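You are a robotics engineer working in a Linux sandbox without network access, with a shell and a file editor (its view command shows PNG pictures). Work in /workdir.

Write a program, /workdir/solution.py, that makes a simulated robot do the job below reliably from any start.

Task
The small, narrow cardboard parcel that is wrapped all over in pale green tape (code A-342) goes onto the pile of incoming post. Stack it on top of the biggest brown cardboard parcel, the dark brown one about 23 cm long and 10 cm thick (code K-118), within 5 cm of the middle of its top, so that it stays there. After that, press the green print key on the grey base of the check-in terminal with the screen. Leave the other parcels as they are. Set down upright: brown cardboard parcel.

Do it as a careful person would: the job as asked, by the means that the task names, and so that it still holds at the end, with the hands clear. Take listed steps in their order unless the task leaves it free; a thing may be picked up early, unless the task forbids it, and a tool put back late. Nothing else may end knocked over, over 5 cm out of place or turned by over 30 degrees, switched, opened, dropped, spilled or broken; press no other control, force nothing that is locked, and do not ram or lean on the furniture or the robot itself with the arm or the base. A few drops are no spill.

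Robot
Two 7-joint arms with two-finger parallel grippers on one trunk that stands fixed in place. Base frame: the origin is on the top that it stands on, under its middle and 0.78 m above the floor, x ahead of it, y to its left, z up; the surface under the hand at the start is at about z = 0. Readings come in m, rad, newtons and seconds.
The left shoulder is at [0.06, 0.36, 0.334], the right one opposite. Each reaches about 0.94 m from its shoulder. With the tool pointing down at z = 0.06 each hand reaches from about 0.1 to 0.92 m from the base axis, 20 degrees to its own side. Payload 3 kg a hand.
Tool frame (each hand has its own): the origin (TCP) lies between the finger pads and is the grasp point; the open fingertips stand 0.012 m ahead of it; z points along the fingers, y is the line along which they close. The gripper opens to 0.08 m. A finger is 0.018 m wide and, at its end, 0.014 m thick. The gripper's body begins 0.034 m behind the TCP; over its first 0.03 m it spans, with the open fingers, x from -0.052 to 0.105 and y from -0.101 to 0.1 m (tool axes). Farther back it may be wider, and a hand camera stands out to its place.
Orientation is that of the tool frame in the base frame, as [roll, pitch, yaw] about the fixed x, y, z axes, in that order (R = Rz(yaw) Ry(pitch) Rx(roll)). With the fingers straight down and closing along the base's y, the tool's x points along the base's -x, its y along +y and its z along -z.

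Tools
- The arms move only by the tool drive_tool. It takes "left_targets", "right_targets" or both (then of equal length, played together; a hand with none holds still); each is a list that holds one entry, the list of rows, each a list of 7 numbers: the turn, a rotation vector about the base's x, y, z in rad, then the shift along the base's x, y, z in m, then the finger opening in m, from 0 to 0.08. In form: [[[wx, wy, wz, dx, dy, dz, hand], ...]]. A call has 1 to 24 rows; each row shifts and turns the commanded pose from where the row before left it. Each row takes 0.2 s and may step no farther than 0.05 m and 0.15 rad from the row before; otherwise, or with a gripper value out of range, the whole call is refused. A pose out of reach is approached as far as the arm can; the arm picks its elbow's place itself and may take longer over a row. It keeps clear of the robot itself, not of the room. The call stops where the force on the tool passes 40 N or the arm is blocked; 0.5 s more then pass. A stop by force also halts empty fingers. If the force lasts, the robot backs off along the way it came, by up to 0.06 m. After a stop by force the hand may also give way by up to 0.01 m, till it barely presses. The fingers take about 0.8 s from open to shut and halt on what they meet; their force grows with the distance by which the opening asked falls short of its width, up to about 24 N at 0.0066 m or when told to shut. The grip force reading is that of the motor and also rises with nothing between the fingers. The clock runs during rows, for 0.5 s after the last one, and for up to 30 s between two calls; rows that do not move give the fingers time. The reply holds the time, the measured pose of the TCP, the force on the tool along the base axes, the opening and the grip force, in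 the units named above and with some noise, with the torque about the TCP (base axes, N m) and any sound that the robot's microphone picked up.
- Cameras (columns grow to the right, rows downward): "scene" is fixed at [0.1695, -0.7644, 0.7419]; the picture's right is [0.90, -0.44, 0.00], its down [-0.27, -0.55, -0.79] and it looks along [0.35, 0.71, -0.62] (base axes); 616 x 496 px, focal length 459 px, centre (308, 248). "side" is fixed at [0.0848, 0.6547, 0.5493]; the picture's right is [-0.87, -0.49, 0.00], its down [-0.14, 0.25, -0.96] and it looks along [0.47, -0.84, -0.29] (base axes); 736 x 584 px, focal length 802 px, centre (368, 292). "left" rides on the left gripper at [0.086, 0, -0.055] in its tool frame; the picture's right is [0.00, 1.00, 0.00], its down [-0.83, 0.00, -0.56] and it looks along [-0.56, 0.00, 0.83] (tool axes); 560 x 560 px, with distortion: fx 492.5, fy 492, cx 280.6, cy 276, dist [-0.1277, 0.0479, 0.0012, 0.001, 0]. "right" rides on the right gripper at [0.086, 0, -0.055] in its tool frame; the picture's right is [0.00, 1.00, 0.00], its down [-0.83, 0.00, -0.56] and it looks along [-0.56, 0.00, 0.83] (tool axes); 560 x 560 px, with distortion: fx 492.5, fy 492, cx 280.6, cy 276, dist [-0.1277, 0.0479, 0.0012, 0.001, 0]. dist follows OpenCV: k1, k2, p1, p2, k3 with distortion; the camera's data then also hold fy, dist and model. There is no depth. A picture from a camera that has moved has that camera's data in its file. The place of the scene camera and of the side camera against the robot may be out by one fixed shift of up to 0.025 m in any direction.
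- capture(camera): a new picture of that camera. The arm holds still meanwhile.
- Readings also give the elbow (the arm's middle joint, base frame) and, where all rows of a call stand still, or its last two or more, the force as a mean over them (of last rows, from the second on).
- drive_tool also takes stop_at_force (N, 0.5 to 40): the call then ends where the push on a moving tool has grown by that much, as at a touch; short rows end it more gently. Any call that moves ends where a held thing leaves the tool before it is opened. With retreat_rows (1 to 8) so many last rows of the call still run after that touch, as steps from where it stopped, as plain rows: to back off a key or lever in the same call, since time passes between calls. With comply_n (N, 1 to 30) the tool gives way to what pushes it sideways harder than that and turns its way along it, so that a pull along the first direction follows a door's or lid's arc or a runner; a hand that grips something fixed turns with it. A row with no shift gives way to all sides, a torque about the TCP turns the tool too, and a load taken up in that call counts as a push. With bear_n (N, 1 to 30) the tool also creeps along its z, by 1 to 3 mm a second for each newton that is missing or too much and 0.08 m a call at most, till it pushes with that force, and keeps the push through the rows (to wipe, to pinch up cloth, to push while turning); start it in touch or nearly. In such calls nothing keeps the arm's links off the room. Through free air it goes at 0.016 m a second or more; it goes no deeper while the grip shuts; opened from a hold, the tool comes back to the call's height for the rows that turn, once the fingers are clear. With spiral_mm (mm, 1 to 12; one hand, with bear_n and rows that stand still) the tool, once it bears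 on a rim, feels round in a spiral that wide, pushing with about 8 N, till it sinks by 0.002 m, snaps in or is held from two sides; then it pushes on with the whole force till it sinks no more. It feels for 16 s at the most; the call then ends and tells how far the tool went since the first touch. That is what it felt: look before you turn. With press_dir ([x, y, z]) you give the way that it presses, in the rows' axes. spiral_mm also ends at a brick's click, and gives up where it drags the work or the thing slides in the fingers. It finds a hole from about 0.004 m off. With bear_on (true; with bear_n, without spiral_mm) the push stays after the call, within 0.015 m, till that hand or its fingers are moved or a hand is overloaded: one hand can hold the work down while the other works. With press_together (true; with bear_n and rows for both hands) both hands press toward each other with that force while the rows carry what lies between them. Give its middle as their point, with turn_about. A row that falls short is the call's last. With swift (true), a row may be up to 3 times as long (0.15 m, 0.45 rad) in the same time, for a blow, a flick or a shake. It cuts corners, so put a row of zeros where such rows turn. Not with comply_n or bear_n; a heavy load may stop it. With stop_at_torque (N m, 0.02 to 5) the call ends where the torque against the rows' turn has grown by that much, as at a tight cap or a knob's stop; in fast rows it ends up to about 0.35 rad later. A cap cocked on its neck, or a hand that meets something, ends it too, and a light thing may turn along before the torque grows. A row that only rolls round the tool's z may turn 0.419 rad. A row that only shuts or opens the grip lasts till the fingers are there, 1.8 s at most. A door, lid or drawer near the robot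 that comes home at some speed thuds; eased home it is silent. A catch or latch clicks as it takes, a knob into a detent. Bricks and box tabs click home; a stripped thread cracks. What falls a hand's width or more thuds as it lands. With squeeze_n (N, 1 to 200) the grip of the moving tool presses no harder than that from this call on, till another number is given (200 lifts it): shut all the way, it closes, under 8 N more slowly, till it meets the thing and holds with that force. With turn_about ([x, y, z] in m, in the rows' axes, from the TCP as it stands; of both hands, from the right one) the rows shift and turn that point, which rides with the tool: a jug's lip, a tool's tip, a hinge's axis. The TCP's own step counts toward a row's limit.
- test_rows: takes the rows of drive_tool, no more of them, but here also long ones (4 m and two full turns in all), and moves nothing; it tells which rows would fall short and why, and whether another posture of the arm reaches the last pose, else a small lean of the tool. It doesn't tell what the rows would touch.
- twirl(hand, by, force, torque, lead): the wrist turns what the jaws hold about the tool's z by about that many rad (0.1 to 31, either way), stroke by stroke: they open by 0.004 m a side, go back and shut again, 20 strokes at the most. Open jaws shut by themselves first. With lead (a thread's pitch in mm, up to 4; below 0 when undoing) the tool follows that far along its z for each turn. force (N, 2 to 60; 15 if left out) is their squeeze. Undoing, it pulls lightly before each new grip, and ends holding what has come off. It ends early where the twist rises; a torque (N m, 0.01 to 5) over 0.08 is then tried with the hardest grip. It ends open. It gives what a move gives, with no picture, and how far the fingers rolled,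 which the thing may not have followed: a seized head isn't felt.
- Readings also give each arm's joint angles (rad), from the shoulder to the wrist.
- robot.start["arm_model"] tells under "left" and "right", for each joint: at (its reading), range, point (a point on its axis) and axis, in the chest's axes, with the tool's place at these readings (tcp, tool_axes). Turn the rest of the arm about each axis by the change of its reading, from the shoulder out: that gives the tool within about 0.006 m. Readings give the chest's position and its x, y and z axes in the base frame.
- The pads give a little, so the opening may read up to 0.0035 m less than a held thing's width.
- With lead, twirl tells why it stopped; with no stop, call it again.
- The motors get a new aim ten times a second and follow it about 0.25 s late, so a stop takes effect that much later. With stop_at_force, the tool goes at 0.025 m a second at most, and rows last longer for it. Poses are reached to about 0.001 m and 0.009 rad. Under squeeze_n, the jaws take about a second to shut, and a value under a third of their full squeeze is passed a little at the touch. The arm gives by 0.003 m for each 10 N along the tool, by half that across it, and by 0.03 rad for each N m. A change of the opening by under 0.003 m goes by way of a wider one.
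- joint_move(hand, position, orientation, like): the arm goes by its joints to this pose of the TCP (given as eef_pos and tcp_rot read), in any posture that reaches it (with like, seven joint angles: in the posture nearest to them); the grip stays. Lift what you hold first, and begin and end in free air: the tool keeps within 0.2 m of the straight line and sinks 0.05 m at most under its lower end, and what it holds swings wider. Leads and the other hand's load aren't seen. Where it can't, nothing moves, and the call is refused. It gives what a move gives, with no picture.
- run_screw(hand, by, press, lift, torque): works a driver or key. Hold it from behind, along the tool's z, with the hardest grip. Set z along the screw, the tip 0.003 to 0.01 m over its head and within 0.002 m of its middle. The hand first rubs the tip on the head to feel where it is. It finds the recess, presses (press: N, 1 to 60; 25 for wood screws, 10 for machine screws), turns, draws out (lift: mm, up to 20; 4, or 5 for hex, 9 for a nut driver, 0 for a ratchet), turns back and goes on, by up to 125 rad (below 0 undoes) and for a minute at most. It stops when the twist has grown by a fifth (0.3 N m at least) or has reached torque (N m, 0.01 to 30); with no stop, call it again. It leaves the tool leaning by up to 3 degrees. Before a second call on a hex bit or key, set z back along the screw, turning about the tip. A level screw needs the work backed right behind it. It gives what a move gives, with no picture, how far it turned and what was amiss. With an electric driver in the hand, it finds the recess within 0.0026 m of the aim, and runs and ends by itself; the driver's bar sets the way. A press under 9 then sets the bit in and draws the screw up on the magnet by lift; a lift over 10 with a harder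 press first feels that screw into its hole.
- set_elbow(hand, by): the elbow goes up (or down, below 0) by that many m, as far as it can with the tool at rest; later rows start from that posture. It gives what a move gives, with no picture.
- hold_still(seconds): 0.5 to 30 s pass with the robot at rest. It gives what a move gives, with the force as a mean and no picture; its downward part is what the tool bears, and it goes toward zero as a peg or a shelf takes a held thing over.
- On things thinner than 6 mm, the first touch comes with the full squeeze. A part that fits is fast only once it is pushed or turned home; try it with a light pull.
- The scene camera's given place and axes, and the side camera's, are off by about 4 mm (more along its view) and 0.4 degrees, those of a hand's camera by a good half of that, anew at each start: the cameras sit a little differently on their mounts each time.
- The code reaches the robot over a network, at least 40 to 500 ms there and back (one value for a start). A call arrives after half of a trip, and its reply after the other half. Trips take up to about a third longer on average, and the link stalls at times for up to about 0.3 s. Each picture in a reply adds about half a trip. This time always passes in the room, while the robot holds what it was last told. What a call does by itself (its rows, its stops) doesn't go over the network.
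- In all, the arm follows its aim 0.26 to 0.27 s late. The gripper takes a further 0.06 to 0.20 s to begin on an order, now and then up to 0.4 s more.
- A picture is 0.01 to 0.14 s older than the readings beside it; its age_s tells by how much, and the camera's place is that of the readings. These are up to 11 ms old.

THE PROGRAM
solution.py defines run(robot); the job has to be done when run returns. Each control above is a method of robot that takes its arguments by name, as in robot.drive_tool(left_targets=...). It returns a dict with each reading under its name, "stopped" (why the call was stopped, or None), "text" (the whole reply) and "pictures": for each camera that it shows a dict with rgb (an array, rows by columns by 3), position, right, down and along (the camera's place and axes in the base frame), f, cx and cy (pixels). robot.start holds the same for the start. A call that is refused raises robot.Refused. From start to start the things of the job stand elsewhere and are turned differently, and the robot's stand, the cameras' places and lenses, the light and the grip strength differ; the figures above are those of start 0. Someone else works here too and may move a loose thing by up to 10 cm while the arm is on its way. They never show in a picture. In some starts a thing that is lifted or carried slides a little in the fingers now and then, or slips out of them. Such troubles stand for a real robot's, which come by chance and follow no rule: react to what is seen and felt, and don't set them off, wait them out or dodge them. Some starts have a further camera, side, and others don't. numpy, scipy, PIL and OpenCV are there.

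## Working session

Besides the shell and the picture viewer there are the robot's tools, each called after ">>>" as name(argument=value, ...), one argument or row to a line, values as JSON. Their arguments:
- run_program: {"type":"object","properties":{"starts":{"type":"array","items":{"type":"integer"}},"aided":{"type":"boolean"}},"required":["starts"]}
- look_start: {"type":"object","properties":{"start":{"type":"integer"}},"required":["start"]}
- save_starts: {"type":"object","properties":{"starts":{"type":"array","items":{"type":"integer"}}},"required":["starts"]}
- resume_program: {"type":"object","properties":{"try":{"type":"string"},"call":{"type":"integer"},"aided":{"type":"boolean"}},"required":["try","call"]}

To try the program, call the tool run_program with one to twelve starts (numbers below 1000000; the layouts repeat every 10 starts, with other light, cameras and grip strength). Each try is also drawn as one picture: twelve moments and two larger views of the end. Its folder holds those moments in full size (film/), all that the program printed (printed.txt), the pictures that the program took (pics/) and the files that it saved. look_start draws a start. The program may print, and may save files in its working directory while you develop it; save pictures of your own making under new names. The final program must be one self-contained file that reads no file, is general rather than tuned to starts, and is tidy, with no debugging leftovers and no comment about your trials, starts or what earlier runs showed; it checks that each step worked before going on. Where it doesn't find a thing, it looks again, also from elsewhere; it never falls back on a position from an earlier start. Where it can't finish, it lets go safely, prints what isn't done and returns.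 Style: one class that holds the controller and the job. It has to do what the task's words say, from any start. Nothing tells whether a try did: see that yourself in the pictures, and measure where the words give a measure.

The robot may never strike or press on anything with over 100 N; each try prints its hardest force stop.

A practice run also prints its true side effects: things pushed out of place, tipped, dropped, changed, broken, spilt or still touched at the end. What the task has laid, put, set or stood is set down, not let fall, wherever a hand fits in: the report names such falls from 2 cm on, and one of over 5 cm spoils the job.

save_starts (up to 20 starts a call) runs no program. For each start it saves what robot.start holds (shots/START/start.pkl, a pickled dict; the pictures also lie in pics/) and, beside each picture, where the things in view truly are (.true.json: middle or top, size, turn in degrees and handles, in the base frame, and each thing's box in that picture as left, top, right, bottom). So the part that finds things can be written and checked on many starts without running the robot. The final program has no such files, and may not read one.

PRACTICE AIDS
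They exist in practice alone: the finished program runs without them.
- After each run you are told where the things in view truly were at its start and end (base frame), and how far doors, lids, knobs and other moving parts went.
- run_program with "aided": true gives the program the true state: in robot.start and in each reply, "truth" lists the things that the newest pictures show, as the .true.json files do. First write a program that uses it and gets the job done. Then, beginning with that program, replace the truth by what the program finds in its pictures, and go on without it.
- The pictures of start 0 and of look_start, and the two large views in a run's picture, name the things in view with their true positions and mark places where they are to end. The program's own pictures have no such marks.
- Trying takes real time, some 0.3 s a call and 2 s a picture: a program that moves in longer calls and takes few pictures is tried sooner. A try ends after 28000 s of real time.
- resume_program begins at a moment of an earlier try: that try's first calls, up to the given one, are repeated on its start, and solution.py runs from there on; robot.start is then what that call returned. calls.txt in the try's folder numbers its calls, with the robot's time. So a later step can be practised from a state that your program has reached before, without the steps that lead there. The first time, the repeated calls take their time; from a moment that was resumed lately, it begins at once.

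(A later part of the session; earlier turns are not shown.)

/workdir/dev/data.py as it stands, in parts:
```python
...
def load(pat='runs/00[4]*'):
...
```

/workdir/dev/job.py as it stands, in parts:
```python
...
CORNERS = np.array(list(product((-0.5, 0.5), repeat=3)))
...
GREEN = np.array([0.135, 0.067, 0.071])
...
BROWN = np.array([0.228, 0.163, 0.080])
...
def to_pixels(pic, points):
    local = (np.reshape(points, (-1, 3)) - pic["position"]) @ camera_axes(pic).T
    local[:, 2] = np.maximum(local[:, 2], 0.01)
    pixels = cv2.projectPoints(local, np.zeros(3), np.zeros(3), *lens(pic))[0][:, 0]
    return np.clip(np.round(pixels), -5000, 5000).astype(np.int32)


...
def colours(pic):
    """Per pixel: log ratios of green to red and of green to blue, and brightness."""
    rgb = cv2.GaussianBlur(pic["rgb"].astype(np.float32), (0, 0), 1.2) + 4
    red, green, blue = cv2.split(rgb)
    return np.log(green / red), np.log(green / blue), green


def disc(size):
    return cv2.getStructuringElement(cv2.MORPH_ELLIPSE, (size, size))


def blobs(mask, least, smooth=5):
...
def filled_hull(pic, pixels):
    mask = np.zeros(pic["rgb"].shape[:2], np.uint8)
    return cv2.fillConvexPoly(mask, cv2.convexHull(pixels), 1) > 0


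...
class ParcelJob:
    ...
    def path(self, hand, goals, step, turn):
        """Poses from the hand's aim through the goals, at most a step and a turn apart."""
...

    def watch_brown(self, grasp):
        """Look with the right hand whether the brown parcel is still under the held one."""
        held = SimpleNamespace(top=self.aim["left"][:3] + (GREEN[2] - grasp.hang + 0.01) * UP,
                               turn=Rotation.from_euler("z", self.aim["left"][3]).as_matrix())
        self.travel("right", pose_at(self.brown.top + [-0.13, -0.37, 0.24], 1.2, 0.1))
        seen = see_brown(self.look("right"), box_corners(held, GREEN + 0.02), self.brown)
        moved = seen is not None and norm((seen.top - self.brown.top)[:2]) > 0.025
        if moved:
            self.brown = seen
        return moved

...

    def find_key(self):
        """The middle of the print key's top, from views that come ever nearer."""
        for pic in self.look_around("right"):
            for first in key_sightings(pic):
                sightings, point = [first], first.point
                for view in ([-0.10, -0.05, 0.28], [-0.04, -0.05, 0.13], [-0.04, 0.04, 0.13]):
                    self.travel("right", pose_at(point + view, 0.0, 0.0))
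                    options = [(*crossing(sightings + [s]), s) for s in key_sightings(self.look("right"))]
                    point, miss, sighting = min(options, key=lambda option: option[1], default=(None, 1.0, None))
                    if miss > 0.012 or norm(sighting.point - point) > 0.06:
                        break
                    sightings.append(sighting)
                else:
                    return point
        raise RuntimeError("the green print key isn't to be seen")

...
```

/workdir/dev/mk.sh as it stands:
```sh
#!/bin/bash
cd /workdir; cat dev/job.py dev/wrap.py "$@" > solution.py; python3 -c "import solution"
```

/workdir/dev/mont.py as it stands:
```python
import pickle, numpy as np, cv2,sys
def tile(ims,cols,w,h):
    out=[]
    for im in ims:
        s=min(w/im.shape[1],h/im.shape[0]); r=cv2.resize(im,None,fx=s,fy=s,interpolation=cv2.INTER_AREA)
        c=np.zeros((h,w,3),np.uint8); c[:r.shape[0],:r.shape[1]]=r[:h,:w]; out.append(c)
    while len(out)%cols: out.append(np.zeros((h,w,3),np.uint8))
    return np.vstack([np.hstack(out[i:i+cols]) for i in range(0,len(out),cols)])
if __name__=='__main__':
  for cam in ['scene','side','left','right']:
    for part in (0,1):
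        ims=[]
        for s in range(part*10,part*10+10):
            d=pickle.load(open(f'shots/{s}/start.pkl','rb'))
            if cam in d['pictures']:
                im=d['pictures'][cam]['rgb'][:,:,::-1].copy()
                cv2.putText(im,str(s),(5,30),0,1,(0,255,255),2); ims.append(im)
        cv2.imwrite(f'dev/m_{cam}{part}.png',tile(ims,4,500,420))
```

View /workdir/runs/016_start20/film.png

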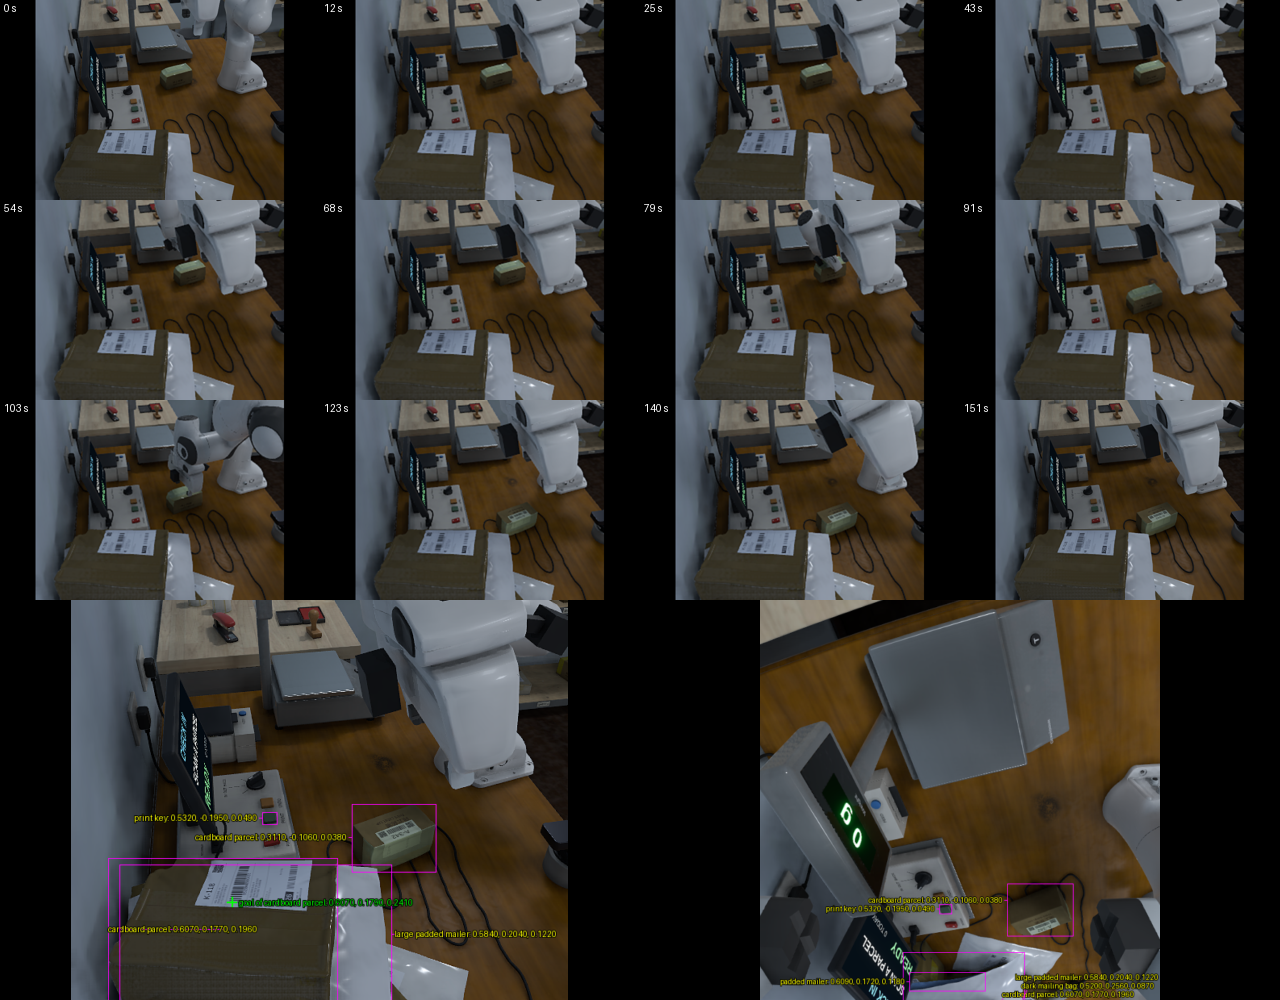

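```bash
cd /workdir && cat dev/vs.py; grep -n -B1 -E "see_green" runs/016_start50/log.txt | grep -E "look|see_green" | paste - - | sed -E 's/ +/ /g' | cut -c1-150; grep -E "look" runs/016_start20/log.txt | tail -9
```

```text
# usage: vs.py mode run:idx ...   (mode g / b / n)
import sys; sys.path.insert(0,'dev'); sys.path.insert(0,'.')
from data import *; from job import *
ims=[]
for a in sys.argv[2:]:
    r,i=a.split(':'); sh=pickle.load(open(f'runs/{r}/shots.pkl','rb'))
    for i in map(int,i.split(',')):
        pic=sh[i][2]; im=np.clip(pic['rgb'][:,:,::-1]*1.3,0,255).astype(np.uint8)
        os_={'g':green_outlines,'b':brown_outlines,'n':lambda p:[]}[sys.argv[1]](pic)
        for o in os_:
            for u in to_pixels(pic,pic['position']+rays(pic,o.edge)): cv2.circle(im,tuple(map(int,u)),3,(0,0,255),-1)
            if sys.argv[1]=='g':
                b=fit_box([o],rough_box(o,GREEN_CAP),GREEN_CAP,.0015); print(r,i,np.round(b.top,3),round(b.misfit*1e3,1),round(b.filled,2),round(o.share,2))
        cv2.putText(im,f'{r[4:]}:{i}',(5,25),0,.8,(0,255,255),2); ims.append(im)
cv2.imwrite('dev/v.png',tile(ims,min(4,len(ims)),350,350))
17- look r look_around #3	18: see_green (0.318 -0.405 0.071) 15 misfit 0.8 fill 0.98 ERR along -2.4 lat -0.3 z -0.3 yaw 0.3
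23- look r close_in #4	24: see_green (0.318 -0.405 0.071) 16 misfit 0.8 fill 1.00 ERR along -2.3 lat 0.1 z -0.1 yaw 0.9
26- look r close_in #5	27: see_green (0.318 -0.404 0.072) 16 misfit 0.9 fill 1.01 ERR along -2.3 lat 0.2 z 0.3 yaw 1.0
40: see_green (0.320 -0.240 0.071) 15 misfit 0.8 fill 1.00 ERR along -1.9 lat -0.1 z -0.2 yaw 0.4	46- look l close_in #7
47: see_green NONE	48- look l find_green #8
49: see_green NONE	53- look r look_around #9
54: see_green (0.320 -0.239 0.071) 15 misfit 1.0 fill 0.99 ERR along -2.1 lat 0.3 z -0.2 yaw 0.2	59- look l close_in #10
60: see_green NONE	61- look l find_green #11
62: see_green NONE	66- look r look_around #12
67: see_green (0.320 -0.239 0.071) 15 misfit 1.1 fill 1.00 ERR along -2.3 lat 0.2 z -0.2 yaw 0.1	72- look l close_in #13
73: see_green (0.319 -0.241 0.071) 16 misfit 0.8 fill 0.99 ERR along -3.7 lat -0.9 z -0.1 yaw 0.6	75- look l close_in #14
76: see_green (0.318 -0.242 0.071) 15 misfit 0.8 fill 1.00 ERR along -4.5 lat -1.6 z -0.1 yaw 0.4	86- look l find_green #15
87: see_green NONE	91- look r look_around #16
92: see_green (0.317 -0.241 0.071) 15 misfit 1.0 fill 0.99 ERR along -2.2 lat -0.2 z -0.2 yaw 0.8	97- look l close_in #17
98: see_green (0.316 -0.242 0.072) 15 misfit 0.8 fill 1.00 ERR along -3.4 lat -1.0 z 0.0 yaw 1.1	100- look l close_in #18
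101: see_green (0.315 -0.243 0.071) 15 misfit 0.9 fill 0.99 ERR along -4.5 lat -2.0 z -0.0 yaw 1.0	119: see_green (0.601 0.173 0.309) 165 misfit 0.9 f
123- look l view_pile #22	124: see_green (0.598 0.173 0.315) 165 misfit 0.9 fill 0.99 ERR along -8.7 lat -1.9 z 6.3 yaw -0.1
125: see_green NONE	147- look l find_green #27
148: see_green NONE	150- look r look_around #28
151: see_green NONE	153- look r look_around #29
154: see_green NONE	156- look r look_around #30
157: see_green NONE	159- look r look_around #31
160: see_green NONE	163- look l look_around #32
164: see_green NONE	166- look l look_around #33
167: see_green NONE	169- look l look_around #34
170: see_green NONE	172- look l look_around #35
173: see_green NONE	
  look r look_around #19
138.2 look_around l 3 (0.452 0.170 0.500) w 0.0801 F (0.4 -0.7 0.9) T (0.05 0.02 -0.02) q (0.4 -0.3 0.0 1.9 0.1 1.7 0.4) 
  look l look_around #20
140.2 look_around l 4 (0.420 0.301 0.550) w 0.0801 F (0.0 -0.9 -1.1) T (-0.01 0.04 0.00) q (0.3 -0.3 -0.1 1.7 0.0 2.1 0.2) 
  look l look_around #21
142.6 look_around l 7 (0.341 0.039 0.516) w 0.0801 F (0.5 -0.2 0.8) T (-0.01 -0.01 -0.02) q (0.5 -0.1 0.2 1.6 0.2 2.1 0.5) 
  look l look_around #22
146.7 look_around l 10 (0.451 0.418 0.549) w 0.0801 F (-0.4 -0.2 0.3) T (-0.03 -0.02 0.02) q (0.2 -0.4 -0.3 1.8 -0.1 1.9 -0.0) 
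  look l look_around #23
```

```bash
cd /workdir && python3 dev/vs.py g 016_start50:7,8,15,23,27,22,32,13
```

```text
016_start50 7 [ 0.229 -0.293  0.202] 0.8 0.0 1.0
016_start50 8 [ 0.228 -0.289  0.201] 0.8 0.0 1.0
016_start50 13 [ 0.317 -0.241  0.073] 0.8 0.99 1.0
```

View /workdir/dev/v.png

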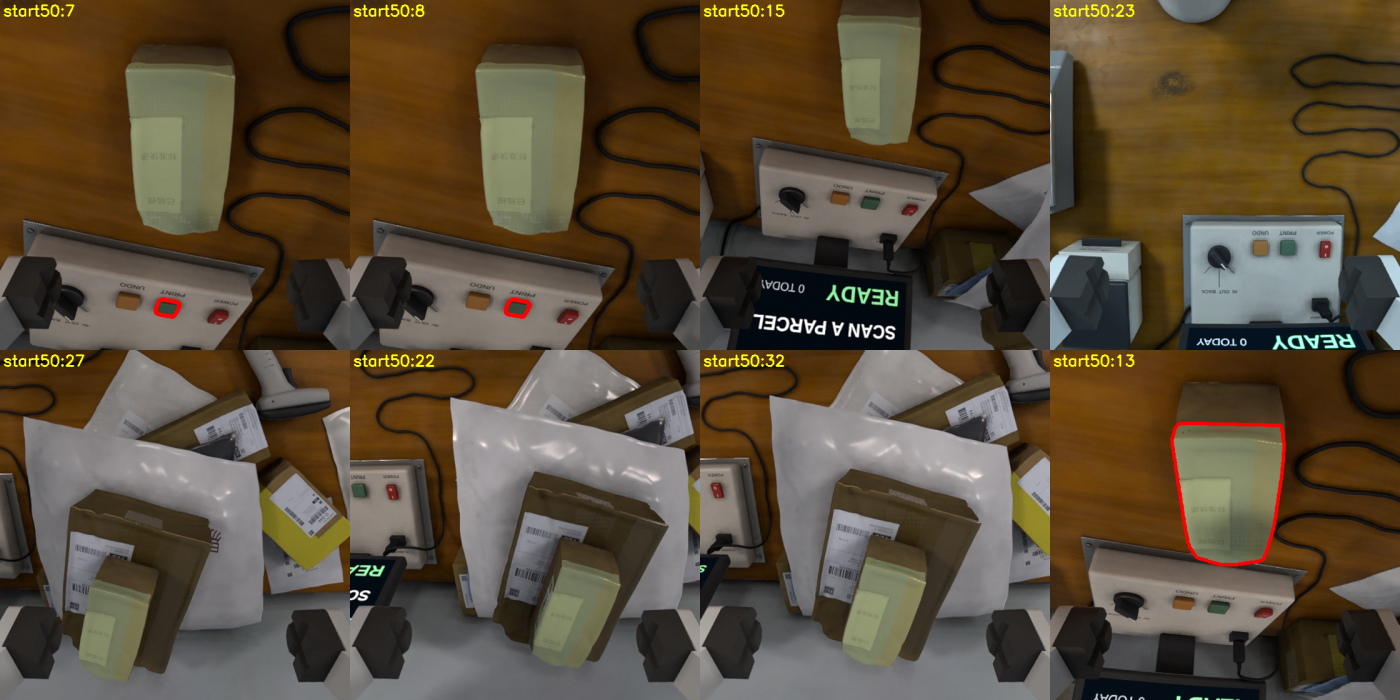

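```bash
cd /workdir && cat dev/data.py | head -40; cat > dev/wb.py <<'EOF'
import sys,glob,pickle; sys.path.insert(0,'dev')
import numpy as np, cv2
from job import *
from scipy.spatial.transform import Rotation as R
def tr(truth,kind):
    for t in truth or []:
        if t['name']=='cardboard parcel' and ((kind=='g' and abs(t['size'][0]-.067)<.002) or (kind=='b' and t['size'][1]>.2)): return t
def top_mask(pic,t,half,frac):
    rot=R.from_euler('z',np.radians(t.get('yaw',0)+90)).as_matrix()
    c=np.array(t['centre'])+(CORNERS*[half[0]*frac,half[1]*frac,0]+[0,0,half[2]/2])@rot.T
    return filled_hull(pic,to_pixels(pic,c))
for d in sorted(glob.glob('runs/01[056]_*')):
    sh=pickle.load(open(d+'/shots.pkl','rb'))
    for hand in('left','right'):
        G=[];W=[];N=[]
        for tag,h,pic,truth,now in sh:
            if h!=hand or now[h+'_gripper_width']<.078: continue
            br,bb,l=colours(pic)
            m=np.zeros(l.shape,bool); m[520:556,4:30]=1; m[520:556,-30:-4]=1
            W.append([np.median(br[m]),np.median(bb[m]),np.median(l[m])])
            n=(abs(br)<.25)&(abs(bb)<.25)&(l>70)&(l<235)
            if n.sum()>3000: N.append([np.median(br[n]),np.median(bb[n])])
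            t=tr(truth,'g')
            if t and t.get('tilt',0)<10:
                m=top_mask(pic,t,GREEN,.7)
                if m.sum()>500: G.append([np.median(br[m]),np.median(bb[m]),np.median(l[m])])
        if G:
            G,W,N=map(np.array,(G,W,N)); f=lambda a:' '.join('%5.2f'%x for x in a[:2])
            g,w,n=np.median(G,0),np.median(W,0),np.median(N,0)
            print(d[5:],hand[0],'tape',f(g),'%3d'%g[2],'| white',f(w),'%3d'%w[2],'sd',f(W.std(0)),'| diff',f(g-w),'| neutral diff',f(g[:2]-n),'sd',f(N.std(0)))
EOF
python3 dev/wb.py
```

```text
import pickle,glob,numpy as np,cv2,sys
sys.path.insert(0,'/workdir/dev')
from mont import tile
def load(pat='runs/00[4]*'):
    out=[]
    for d in sorted(glob.glob('/workdir/'+pat)):
        try: sh=pickle.load(open(d+'/shots.pkl','rb'))
        except Exception: continue
        for i,s in enumerate(sh):
            tag,cam,pic,tr,now=s; tr=tr or []
            g=[t for t in tr if t['name']=='cardboard parcel' and abs(t['size'][0]-.067)<.002]
            b=[t for t in tr if t['name']=='cardboard parcel' and t['size'][1]>.2]
            k=[t for t in tr if t['name']=='print key']
            out.append(dict(run=d.split('/')[-1],i=i,tag=tag,cam=cam,pic=pic,g=g[0] if g else None,b=b[0] if b else None,k=k[0] if k else None,now=now))
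    return out
def proj(pic,P):
    P=np.asarray(P,float)-pic['position']; c=P@np.array([pic['right'],pic['down'],pic['along']]).T
    x,y=c[...,0]/c[...,2],c[...,1]/c[...,2]
    k1,k2,p1,p2,k3=pic.get('dist',np.zeros(5)); r=x*x+y*y; s=1+r*(k1+r*(k2+r*k3))
    return np.stack([pic['f']*(x*s+2*p1*x*y+p2*(r+2*x*x))+pic['cx'],pic.get('fy',pic['f'])*(y*s+p1*(r+2*y*y)+2*p2*x*y)+pic['cy']],-1)
def at(pic,P,r=3):
    u,v=np.round(proj(pic,P)).astype(int); h,w=pic['rgb'].shape[:2]
    if not(r<=u<w-r and r<=v<h-r): return None
    return pic['rgb'][v-r:v+r+1,u-r:u+r+1].reshape(-1,3).mean(0)
010_start0 l tape  0.21  0.17 108 | white  0.15 -0.09  79 sd  0.01  0.01 | diff  0.06  0.26 | neutral diff  0.06  0.21 sd  0.03  0.11
010_start0 r tape  0.14  0.26 145 | white  0.08  0.01 107 sd  0.02  0.01 | diff  0.05  0.24 | neutral diff  0.09  0.20 sd  0.03  0.07
010_start1 l tape  0.10  0.27  89 | white  0.05  0.01  79 sd  0.01  0.00 | diff  0.04  0.26 | neutral diff  0.06  0.18 sd  0.04  0.10
010_start1 r tape  0.13  0.23  98 | white  0.07 -0.03  91 sd  0.00  0.00 | diff  0.06  0.26 | neutral diff  0.10  0.21 sd  0.01  0.02
010_start2 l tape  0.16  0.20  97 | white  0.10 -0.06 105 sd  0.00  0.00 | diff  0.06  0.25 | neutral diff  0.06  0.28 sd  0.03  0.10
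010_start2 r tape  0.08  0.11 108 | white  0.06 -0.04 110 sd  0.01  0.01 | diff  0.03  0.15 | neutral diff  0.07  0.11 sd  0.02  0.03
010_start7 l tape  0.13  0.18 107 | white  0.08 -0.06  84 sd  0.01  0.00 | diff  0.05  0.24 | neutral diff  0.02  0.08 sd  0.02  0.12
010_start7 r tape  0.12  0.22 118 | white  0.06 -0.03 110 sd  0.01  0.02 | diff  0.06  0.25 | neutral diff  0.10  0.21 sd  0.03  0.06
010_start8 l tape  0.14  0.22 104 | white  0.08 -0.03  96 sd  0.01  0.00 | diff  0.06  0.25 | neutral diff  0.06  0.22 sd  0.03  0.11
010_start8 r tape  0.18  0.19 114 | white  0.12 -0.05 141 sd  0.00  0.00 | diff  0.06  0.24 | neutral diff  0.11  0.19 sd  0.00  0.00
015_start10 l tape  0.18  0.23 116 | white  0.12 -0.03 114 sd  0.01  0.01 | diff  0.06  0.26 | neutral diff  0.06  0.28 sd  0.03  0.09
015_start10 r tape  0.14  0.21 146 | white  0.09 -0.04 109 sd  0.02  0.01 | diff  0.05  0.25 | neutral diff  0.09  0.20 sd  0.04  0.08
015_start11 l tape  0.18  0.20 109 | white  0.13 -0.06  87 sd  0.01  0.01 | diff  0.05  0.26 | neutral diff  0.06  0.20 sd  0.03  0.11
015_start11 r tape  0.12  0.12 118 | white  0.09 -0.03 133 sd  0.01  0.01 | diff  0.03  0.15 | neutral diff  0.08  0.10 sd  0.01  0.02
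015_start12 l tape  0.14  0.15  92 | white  0.08 -0.10  91 sd  0.01  0.01 | diff  0.06  0.25 | neutral diff  0.06  0.27 sd  0.02  0.08
015_start12 r tape  0.10  0.05 100 | white  0.09 -0.10  91 sd  0.01  0.01 | diff  0.02  0.15 | neutral diff  0.07  0.09 sd  0.01  0.02
015_start13 l tape  0.17  0.20 126 | white  0.11 -0.05 128 sd  0.00  0.01 | diff  0.06  0.25 | neutral diff  0.06  0.28 sd  0.02  0.08
015_start13 r tape  0.18  0.11 127 | white  0.16 -0.05 110 sd  0.01  0.01 | diff  0.02  0.16 | neutral diff  0.07  0.11 sd  0.01  0.02
015_start14 l tape  0.11  0.24  97 | white  0.06 -0.02  93 sd  0.00  0.01 | diff  0.05  0.26 | neutral diff  0.06  0.28 sd  0.02  0.09
015_start14 r tape  0.08  0.15 104 | white  0.06 -0.01  90 sd  0.01  0.01 | diff  0.02  0.16 | neutral diff  0.07  0.11 sd  0.01  0.02
015_start15 l tape  0.15  0.25 104 | white  0.09 -0.01  95 sd  0.01  0.01 | diff  0.06  0.26 | neutral diff  0.06  0.28 sd  0.02  0.08
015_start15 r tape  0.09  0.18 108 | white  0.07  0.01 102 sd  0.01  0.01 | diff  0.02  0.16 | neutral diff  0.07  0.11 sd  0.01  0.02
015_start16 l tape  0.19  0.14 105 | white  0.13 -0.11 103 sd  0.01  0.01 | diff  0.06  0.25 | neutral diff  0.06  0.27 sd  0.02  0.10
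015_start16 r tape  0.13  0.06 108 | white  0.11 -0.09  99 sd  0.01  0.01 | diff  0.03  0.15 | neutral diff  0.08  0.10 sd  0.01  0.02
015_start17 l tape  0.14  0.18 109 | white  0.08 -0.07 104 sd  0.01  0.01 | diff  0.06  0.26 | neutral diff  0.06  0.27 sd  0.01  0.07
015_start17 r tape  0.14  0.10 106 | white  0.11 -0.06 101 sd  0.01  0.01 | diff  0.03  0.16 | neutral diff  0.08  0.11 sd  0.01  0.02
015_start18 l tape  0.19  0.20 125 | white  0.13 -0.05 122 sd  0.01  0.01 | diff  0.06  0.25 | neutral diff  0.06  0.27 sd  0.03  0.11
015_start18 r tape  0.14  0.11 101 | white  0.10 -0.04 109 sd  0.01  0.01 | diff  0.04  0.15 | neutral diff  0.09  0.11 sd  0.01  0.02
015_start19 l tape  0.23  0.13 128 | white  0.17 -0.12 121 sd  0.01  0.01 | diff  0.06  0.26 | neutral diff  0.06  0.27 sd  0.02  0.10
015_start19 r tape  0.14  0.07 136 | white  0.12 -0.09 122 sd  0.01  0.01 | diff  0.02  0.15 | neutral diff  0.07  0.10 sd  0.01  0.02
016_start20 l tape  0.13  0.18  93 | white  0.07 -0.07  92 sd  0.01  0.01 | diff  0.06  0.25 | neutral diff  0.06  0.27 sd  0.02  0.08
016_start20 r tape  0.12  0.17 139 | white  0.09 -0.08  79 sd  0.01  0.01 | diff  0.04  0.26 | neutral diff  0.00  0.01 sd  0.04  0.10
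016_start21 l tape  0.14  0.17  99 | white  0.08 -0.08  87 sd  0.01  0.01 | diff  0.06  0.26 | neutral diff  0.06  0.27 sd  0.02  0.11
016_start21 r tape  0.13  0.05 103 | white  0.11 -0.11  87 sd  0.01  0.01 | diff  0.02  0.16 | neutral diff  0.08  0.11 sd  0.01  0.02
016_start28 l tape  0.14  0.15  94 | white  0.08 -0.10  93 sd  0.01  0.01 | diff  0.06  0.25 | neutral diff  0.06  0.27 sd  0.02  0.11
016_start28 r tape  0.14  0.02  95 | white  0.11 -0.13 103 sd  0.00  0.01 | diff  0.03  0.15 | neutral diff  0.08  0.10 sd  0.01  0.02
016_start30 l tape  0.20  0.15 123 | white  0.14 -0.11 122 sd  0.01  0.01 | diff  0.06  0.26 | neutral diff  0.06  0.28 sd  0.02  0.08
016_start30 r tape  0.17  0.16 110 | white  0.12 -0.10  89 sd  0.01  0.01 | diff  0.05  0.26 | neutral diff  0.10  0.21 sd  0.04  0.10
016_start31 l tape  0.15  0.20  95 | white  0.10 -0.05  88 sd  0.01  0.01 | diff  0.05  0.26 | neutral diff  0.06  0.28 sd  0.03  0.12
016_start31 r tape  0.13  0.10 100 | white  0.11 -0.05  93 sd  0.01  0.01 | diff  0.02  0.16 | neutral diff  0.07  0.11 sd  0.01  0.02
016_start38 l tape  0.12  0.19  94 | white  0.06 -0.06  94 sd  0.01  0.01 | diff  0.06  0.25 | neutral diff  0.05  0.27 sd  0.03  0.13
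016_start38 r tape  0.14  0.06  95 | white  0.11 -0.09  97 sd  0.01  0.01 | diff  0.03  0.15 | neutral diff  0.08  0.10 sd  0.01  0.02
016_start40 l tape  0.16  0.20  98 | white  0.11 -0.06 101 sd  0.01  0.01 | diff  0.05  0.26 | neutral diff  0.06  0.28 sd  0.02  0.08
016_start40 r tape  0.20  0.18 121 | white  0.16 -0.08  93 sd  0.01  0.01 | diff  0.04  0.26 | neutral diff  0.10  0.20 sd  0.04  0.10
016_start41 l tape  0.19  0.15 105 | white  0.14 -0.11  97 sd  0.01  0.01 | diff  0.06  0.25 | neutral diff  0.06  0.27 sd  0.02  0.13
016_start41 r tape  0.12  0.12 101 | white  0.09 -0.04 103 sd  0.01  0.01 | diff  0.03  0.16 | neutral diff  0.08  0.11 sd  0.01  0.02
016_start48 l tape  0.16  0.19  95 | white  0.10 -0.07 102 sd  0.01  0.01 | diff  0.06  0.25 | neutral diff  0.06  0.27 sd  0.02  0.10
016_start48 r tape  0.09  0.12  92 | white  0.07 -0.04  83 sd  0.01  0.01 | diff  0.02  0.16 | neutral diff  0.08  0.11 sd  0.01  0.02
016_start50 l tape  0.04  0.27 101 | white -0.01  0.01  77 sd  0.01  0.01 | diff  0.05  0.26 | neutral diff  0.07  0.27 sd  0.03  0.05
016_start50 r tape  0.20  0.18 125 | white  0.15 -0.07 117 sd  0.01  0.01 | diff  0.05  0.25 | neutral diff  0.10  0.21 sd  0.04  0.08
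016_start51 l tape  0.11  0.24 103 | white  0.05 -0.01 100 sd  0.01  0.01 | diff  0.06  0.25 | neutral diff  0.06  0.28 sd  0.03  0.10
016_start51 r tape  0.11  0.12  99 | white  0.09 -0.04  90 sd  0.01  0.02 | diff  0.02  0.16 | neutral diff  0.08  0.11 sd  0.01  0.03
016_start58 l tape  0.19  0.13 114 | white  0.14 -0.13 110 sd  0.01  0.01 | diff  0.06  0.26 | neutral diff  0.07  0.27 sd  0.03  0.12
016_start58 r tape  0.10  0.07 117 | white  0.07 -0.07 142 sd  0.01  0.01 | diff  0.03  0.14 | neutral diff  0.08  0.10 sd  0.01  0.02
```

```bash
cd /workdir && cat > dev/wb2.py <<'EOF'
import sys; sys.path.insert(0,'dev')
from data import *; import job; from job import *
def wb(pic):
    rgb=pic['rgb'].astype(np.float32)+4
    w=np.median(np.concatenate([rgb[-40:-4,4:30],rgb[-40:-4,-30:-4]]).reshape(-1,3),axis=0)
    return rgb/w*w[1]-4
if __name__=='__main__':
    sh=pickle.load(open('runs/016_start20/shots.pkl','rb')); ims=[]
    for i in (15,16,17,22):
        im=np.clip(wb(sh[i][2])[:,:,::-1]*1.6,0,255).astype(np.uint8); ims.append(im)
    cv2.imwrite('dev/v.png',tile(ims,2,560,560))
EOF
python3 dev/wb2.py
```

```text
(no output)
```

View /workdir/dev/v.png

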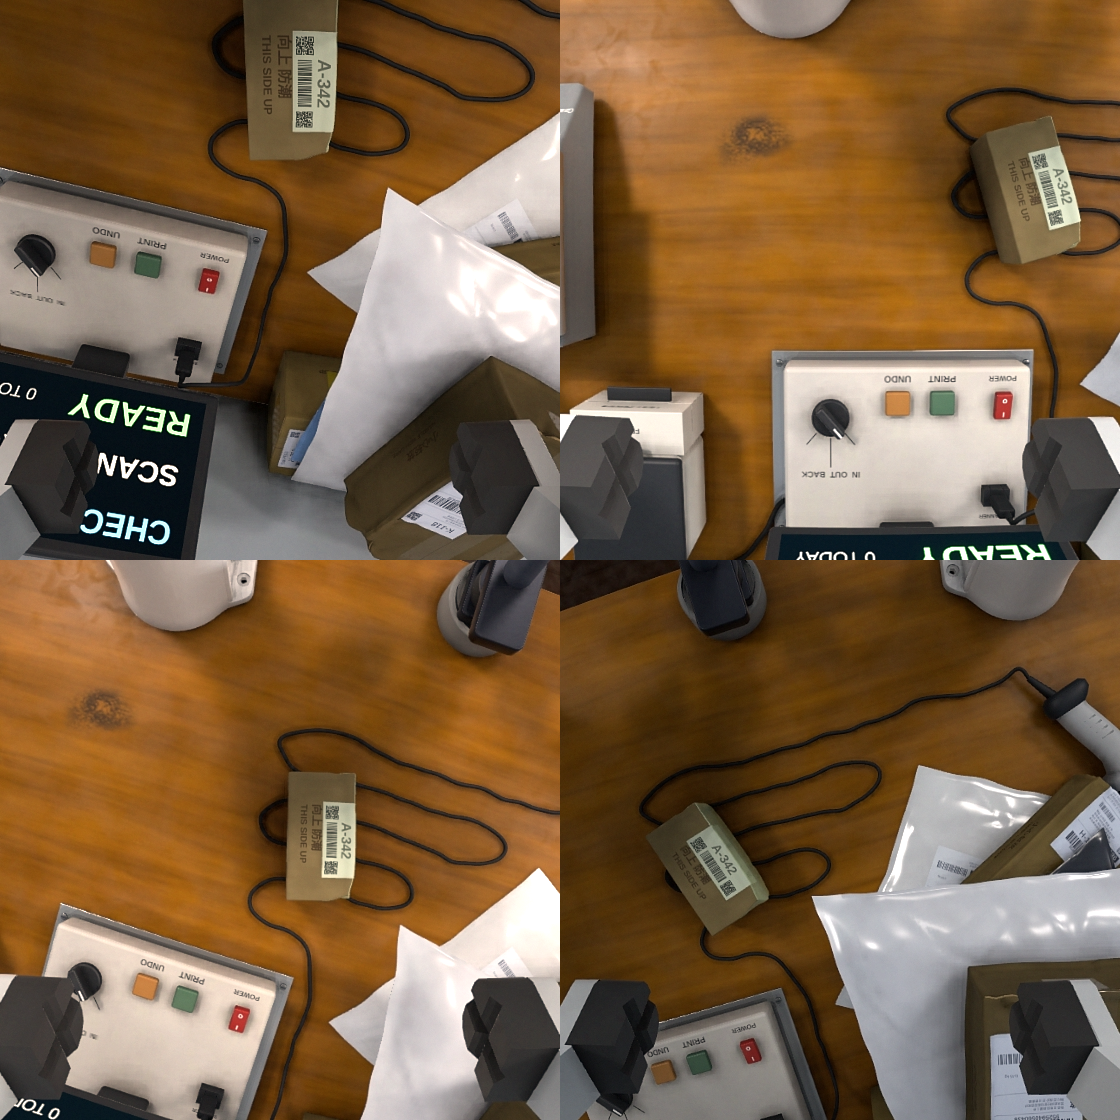

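```bash
cd /workdir && cat > dev/wb3.py <<'EOF'
import sys; sys.path.insert(0,'dev')
from data import *; import job; from job import *; from wb2 import wb
sh=pickle.load(open('runs/016_start20/shots.pkl','rb'))
print([t for t in sh[17][3] if t['name']=='cardboard parcel' and t['size'][0]<.08])
ims=[]
for i in (17,22):
    pic=dict(sh[i][2]); pic['rgb']=wb(pic); br,bb,l=colours(pic)
    for a,lo,hi in ((br,-.6,.2),(bb,-.1,1.5),(br+bb,-.1,.9)):
        im=cv2.applyColorMap(np.clip((a-lo)/(hi-lo)*255,0,255).astype(np.uint8),cv2.COLORMAP_TURBO); ims.append(im)
cv2.imwrite('dev/v.png',tile(ims,3,460,460))
pic=dict(sh[17][2]); pic['rgb']=wb(pic); br,bb,l=colours(pic)
for r in (222,275,332):
    print(r,[(c,round(float(br[r,c]),2),round(float(bb[r,c]),2),int(l[r,c])) for c in range(280,366,10)])
EOF
python3 dev/wb3.py
```

```text
[{'name': 'cardboard parcel', 'centre': [0.311, -0.106, 0.038], 'size': [0.067, 0.135, 0.071], 'yaw': -152.0, 'tilt': 90, 'foot_top_z': [0.005, 0.072]}]
222 [(280, -0.47, 0.91, 35), (290, -0.19, 0.38, 51), (300, -0.17, 0.38, 53), (310, -0.18, 0.39, 52), (320, -0.18, 0.39, 53), (330, -0.17, 0.4, 54), (340, -0.17, 0.39, 54), (350, -0.18, 0.39, 55), (360, -0.43, 0.78, 33)]
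275 [(280, -0.56, 1.04, 21), (290, -0.19, 0.39, 67), (300, -0.2, 0.38, 63), (310, -0.19, 0.4, 68), (320, -0.17, 0.34, 55), (330, -0.0, 0.15, 83), (340, -0.01, 0.16, 138), (350, -0.01, 0.16, 134), (360, -0.5, 1.05, 44)]
332 [(280, -0.49, 0.97, 48), (290, -0.19, 0.41, 82), (300, -0.2, 0.41, 80), (310, -0.2, 0.41, 80), (320, -0.19, 0.4, 81), (330, -0.2, 0.41, 84), (340, -0.19, 0.39, 82), (350, -0.29, 0.59, 62), (360, -0.51, 1.21, 47)]
```

View /workdir/dev/v.png

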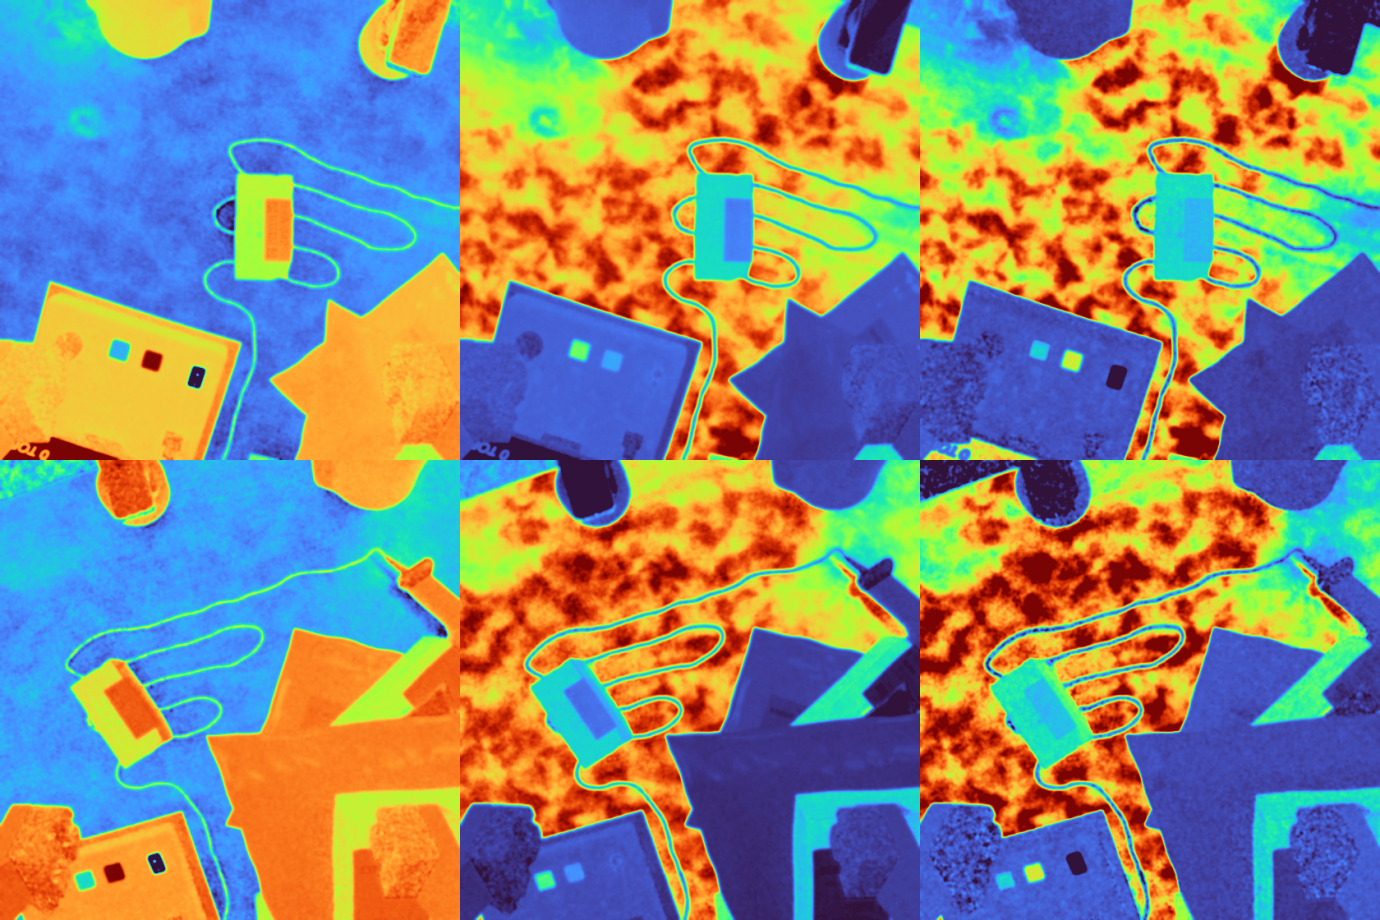

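```bash
cd /workdir && cat > dev/wb4.py <<'EOF'
import sys; sys.path.insert(0,'dev')
from data import *; import job; from job import *
for run in ('016_start20','016_start50'):
  sh=pickle.load(open(f'runs/{run}/shots.pkl','rb'))
  for hand in ('right','left'):
    out=[]
    for i,s in enumerate(sh):
        if s[1]!=hand: continue
        rgb=s[2]['rgb'].astype(float)+4
        a=np.median(rgb[-40:-4,4:30].reshape(-1,3),0); b=np.median(rgb[-40:-4,-30:-4].reshape(-1,3),0)
        out.append('%d:%.2f,%.2f,%d|%.2f,%.2f,%d'%(i,np.log(a[1]/a[0]),np.log(a[1]/a[2]),a[1],np.log(b[1]/b[0]),np.log(b[1]/b[2]),b[1]))
    print(run,hand,'  '.join(out))
EOF
python3 dev/wb4.py
```

```text
016_start20 right 3:0.10,-0.06,31|0.07,-0.08,114  4:0.07,-0.03,78|0.09,-0.10,80  5:-0.24,0.32,51|0.09,-0.07,80  6:0.07,-0.04,88|0.11,-0.09,88  7:0.02,-0.07,42|0.11,-0.10,86  8:-0.13,0.36,63|0.08,-0.08,92  9:0.09,-0.07,82|0.12,-0.08,81  10:-0.34,0.08,39|0.09,-0.09,84  11:-0.16,0.58,68|0.09,-0.07,81  12:0.08,-0.07,74|0.09,-0.08,82  16:0.11,-0.05,40|0.09,-0.08,117  17:0.10,-0.12,35|0.11,-0.10,83  18:0.09,-0.06,97|0.08,-0.06,139  19:0.09,-0.08,124|0.09,-0.08,124
016_start20 left 0:0.07,-0.07,107|0.07,-0.06,93  1:0.07,-0.07,110|0.07,-0.07,94  2:0.07,-0.06,105|0.07,-0.06,93  13:0.10,-0.09,77|0.07,-0.06,77  14:0.07,-0.08,70|0.05,-0.06,76  15:0.10,-0.10,74|0.07,-0.08,76  20:0.07,-0.07,104|0.06,-0.08,89  21:0.07,-0.07,125|0.07,-0.06,90  22:0.09,-0.10,69|0.05,-0.07,86  23:0.08,-0.07,107|0.07,-0.07,87
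016_start50 right 3:0.15,-0.08,115|0.13,-0.06,129  4:0.16,-0.08,104|0.14,-0.07,90  5:0.11,-0.06,70|0.14,-0.06,92  6:0.17,-0.08,81|0.15,-0.07,107  9:0.15,-0.07,120|0.14,-0.07,134  12:0.16,-0.07,118|0.14,-0.06,131  16:0.15,-0.08,119|0.14,-0.06,134  19:0.14,-0.06,149|0.19,-0.12,97  23:0.16,-0.08,125|0.14,-0.06,141  24:0.19,-0.09,93|0.18,-0.08,93  25:0.16,-0.08,114|0.16,-0.09,100  26:0.16,-0.09,100|0.17,-0.08,75  28:0.16,-0.07,117|0.14,-0.06,131  29:0.17,-0.07,108|0.16,-0.08,114  30:0.16,-0.08,121|0.14,-0.06,153  31:0.16,-0.09,108|0.14,-0.06,136
016_start50 left 0:-0.01,0.00,100|-0.03,0.03,102  1:-0.01,0.00,102|-0.03,0.02,103  2:0.01,0.01,92|-0.02,0.03,97  7:0.02,-0.02,65|-0.02,0.02,65  8:0.00,-0.02,66|-0.02,0.02,66  10:-0.01,0.03,74|-0.01,0.00,71  11:-0.03,0.01,79|0.00,0.00,77  13:0.00,-0.01,67|0.00,0.01,68  14:0.00,0.00,71|-0.02,0.02,61  15:0.02,-0.02,60|0.00,0.00,55  17:-0.02,-0.02,66|0.00,0.00,67  18:0.00,0.00,70|-0.02,0.02,60  20:0.01,-0.03,68|0.00,0.00,53  21:-0.01,0.00,95|-0.02,0.03,97  22:-0.01,0.00,96|-0.03,0.02,101  27:-0.01,0.00,90|-0.03,0.02,91  32:-0.01,0.00,99|-0.03,0.02,102  33:-0.01,0.02,114|-0.02,0.03,98  34:0.00,-0.01,74|-0.03,0.04,105  35:-0.01,0.00,100|-0.02,0.02,99
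```

```bash
cd /workdir && cat > dev/wb5.py <<'EOF'
import sys; sys.path.insert(0,'dev')
from data import *; import job; from job import *
ims=[]
for d in sorted(glob.glob('runs/01[56]_*')):
    sh=pickle.load(open(d+'/shots.pkl','rb'))
    for hand in ('left','right'):
        pic=[s[2] for s in sh if s[1]==hand][0]
        im=np.clip(pic['rgb'][:,:,::-1]*1.5,0,255).astype(np.uint8).copy()
        cv2.rectangle(im,(4,520),(30,556),(0,0,255),1); cv2.rectangle(im,(530,520),(556,556),(0,0,255),1)
        im=np.hstack([im[-160:,:80],im[-160:,-80:]]); cv2.putText(im,d[14:]+hand[0]+' %d'%pic['f'],(25,15),0,.5,(0,255,255),1); ims.append(im)
cv2.imwrite('dev/v.png',tile(ims,9,150,150))
EOF
python3 dev/wb5.py
```

```text
(no output)
```

View /workdir/dev/v.png

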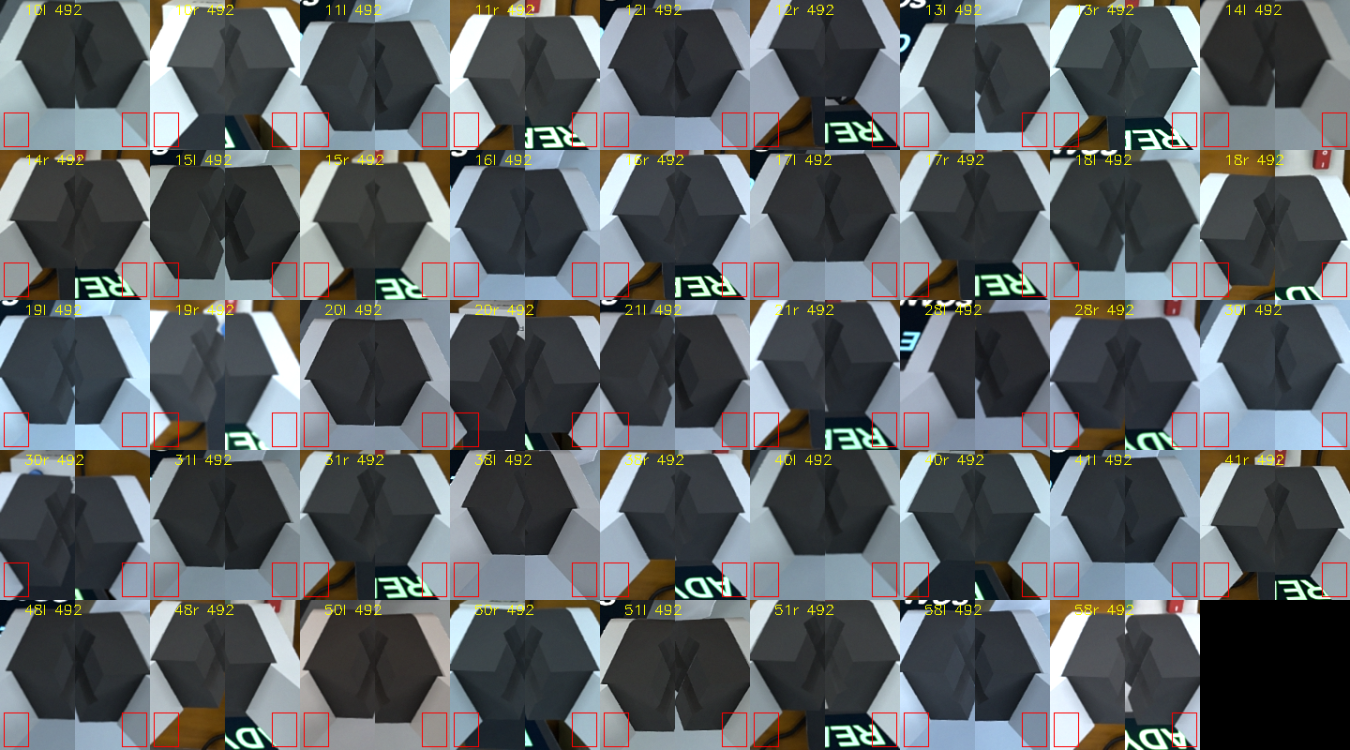

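```bash
cd /workdir && cp dev/job.py dev/job_v2.py && python3 - <<'EOF'
p='dev/job.py'; s=open(p).read()
def rep(a,b):
    global s
    assert s.count(a)==1,(s.count(a),a)
    s=s.replace(a,b)
rep('''    """Per pixel: log ratios of green to red and of green to blue, and brightness."""
    rgb = cv2.GaussianBlur(pic["rgb"].astype(np.float32), (0, 0), 1.2) + 4
    red, green, blue = cv2.split(rgb)
    return np.log(green / red), np.log(green / blue), green
''','''    """Per pixel: log ratios of green to red and of green to blue, and brightness.

    The open fingers, in the picture's lower corners, are the grey that takes out the camera's colour cast.
    """
    rgb = cv2.GaussianBlur(pic["rgb"].astype(np.float32), (0, 0), 1.2) + 4
    fingers = np.concatenate([rgb[-110:-10, :20], rgb[-110:-10, -20:]]).reshape(-1, 3)
    fingers = fingers[fingers[:, 1] >= np.median(fingers[:, 1])]
    red, green, blue = cv2.split(rgb / np.median(fingers / fingers[:, 1:2], axis=0))
    return np.log(green / red), np.log(green / blue), green
''')
open(p,'w').write(s)
EOF
cat > dev/wb6.py <<'EOF'
import sys; sys.path.insert(0,'dev')
from data import *; import job; from job import *
from collections import defaultdict
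R=Rotation
S=defaultdict(list)
def patch(pic,c,yaw,size,frac=.7):
    rot=R.from_euler('z',np.radians(yaw+90)).as_matrix()
    return filled_hull(pic,to_pixels(pic,np.array(c)+(CORNERS*[size[0]*frac,size[1]*frac,0])@rot.T))
for pat in ('runs/010_*','runs/015_*','runs/016_*'):
  for s in load(pat):
    pic=s['pic']; br,bb,l=colours(pic)
    def add(k,m,sel=None):
        if sel is not None: m=m&sel
        if m.sum()>60: S[k].append([np.median(br[m]),np.median(bb[m]),np.median(l[m])])
    g,b,k=s['g'],s['b'],s['k']
    if g and g.get('tilt',0)<10 and s['tag']!='watch_brown':
        m=patch(pic,np.add(g['centre'],[0,0,.0355]),g['yaw'],GREEN)
        if not m[-150:].any(): add('tape',m)
    if g and g.get('tilt',0)>80: add('side',patch(pic,np.add(g['centre'],[0,0,.0335]),g['yaw']-90+90,[.05,.05]),bb>.25)
    if b and s['tag'] in('view_pile',) and (not g or g['centre'][2]<.1): add('brown',patch(pic,np.add(b['centre'],[0,0,.04]),b['yaw'],BROWN,.85),bb>.15)
    if k and s['tag']=='find_key':
        add('key',patch(pic,k['centre'],0,[.012,.012],1)); add('term',patch(pic,np.add(k['centre'],[.03,0,0]),0,[.012,.012],1))
    if s['tag']=='look_around' and s['cam']=='right':
        m=patch(pic,[.42,-.27,0],0,[.1,.04],1); add('desk',m,bb>.5)
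for k,v in S.items():
    v=np.array(v); q=lambda a:' '.join('%5.2f'%x for x in np.percentile(a,[0,2,50,98,100]))
    print('%-6s %3d  br %s | bb %s | sum %s | warm %s | l %s'%(k,len(v),q(v[:,0]),q(v[:,1]),q(v[:,0]+v[:,1]),q((v[:,1]-v[:,0])/2),np.percentile(v[:,2],[0,50,100]).round()))
EOF
python3 dev/wb6.py
```

```text
brown   54  br -0.14 -0.14 -0.13 -0.12 -0.12 | bb  0.25  0.25  0.28  0.30  0.30 | sum  0.13  0.14  0.15  0.16  0.16 | warm  0.18  0.19  0.21  0.22  0.22 | l [42. 53. 69.]
tape   164  br  0.01  0.03  0.06  0.10  0.11 | bb  0.21  0.22  0.25  0.27  0.28 | sum  0.26  0.28  0.31  0.33  0.34 | warm  0.05  0.06  0.09  0.12  0.12 | l [ 79. 111. 172.]
desk    78  br -0.47 -0.47 -0.45 -0.43 -0.43 | bb  1.08  1.10  1.17  1.28  1.29 | sum  0.65  0.65  0.72  0.81  0.81 | warm  0.76  0.77  0.81  0.87  0.88 | l [40. 57. 78.]
key     71  br  0.28  0.30  0.32  0.35  0.35 | bb  0.19  0.20  0.22  0.23  0.24 | sum  0.47  0.52  0.54  0.56  0.57 | warm -0.08 -0.07 -0.05 -0.04 -0.03 | l [ 57.  72. 100.]
term    71  br -0.05 -0.05 -0.04 -0.01 -0.01 | bb  0.02  0.02  0.04  0.05  0.06 | sum -0.01 -0.01  0.00  0.01  0.01 | warm  0.01  0.02  0.04  0.05  0.06 | l [ 99. 127. 176.]
side     5  br -0.17 -0.17 -0.16 -0.15 -0.15 | bb  0.35  0.35  0.35  0.36  0.36 | sum  0.19  0.19  0.19  0.21  0.21 | warm  0.25  0.25  0.26  0.26  0.26 | l [45. 64. 69.]
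```

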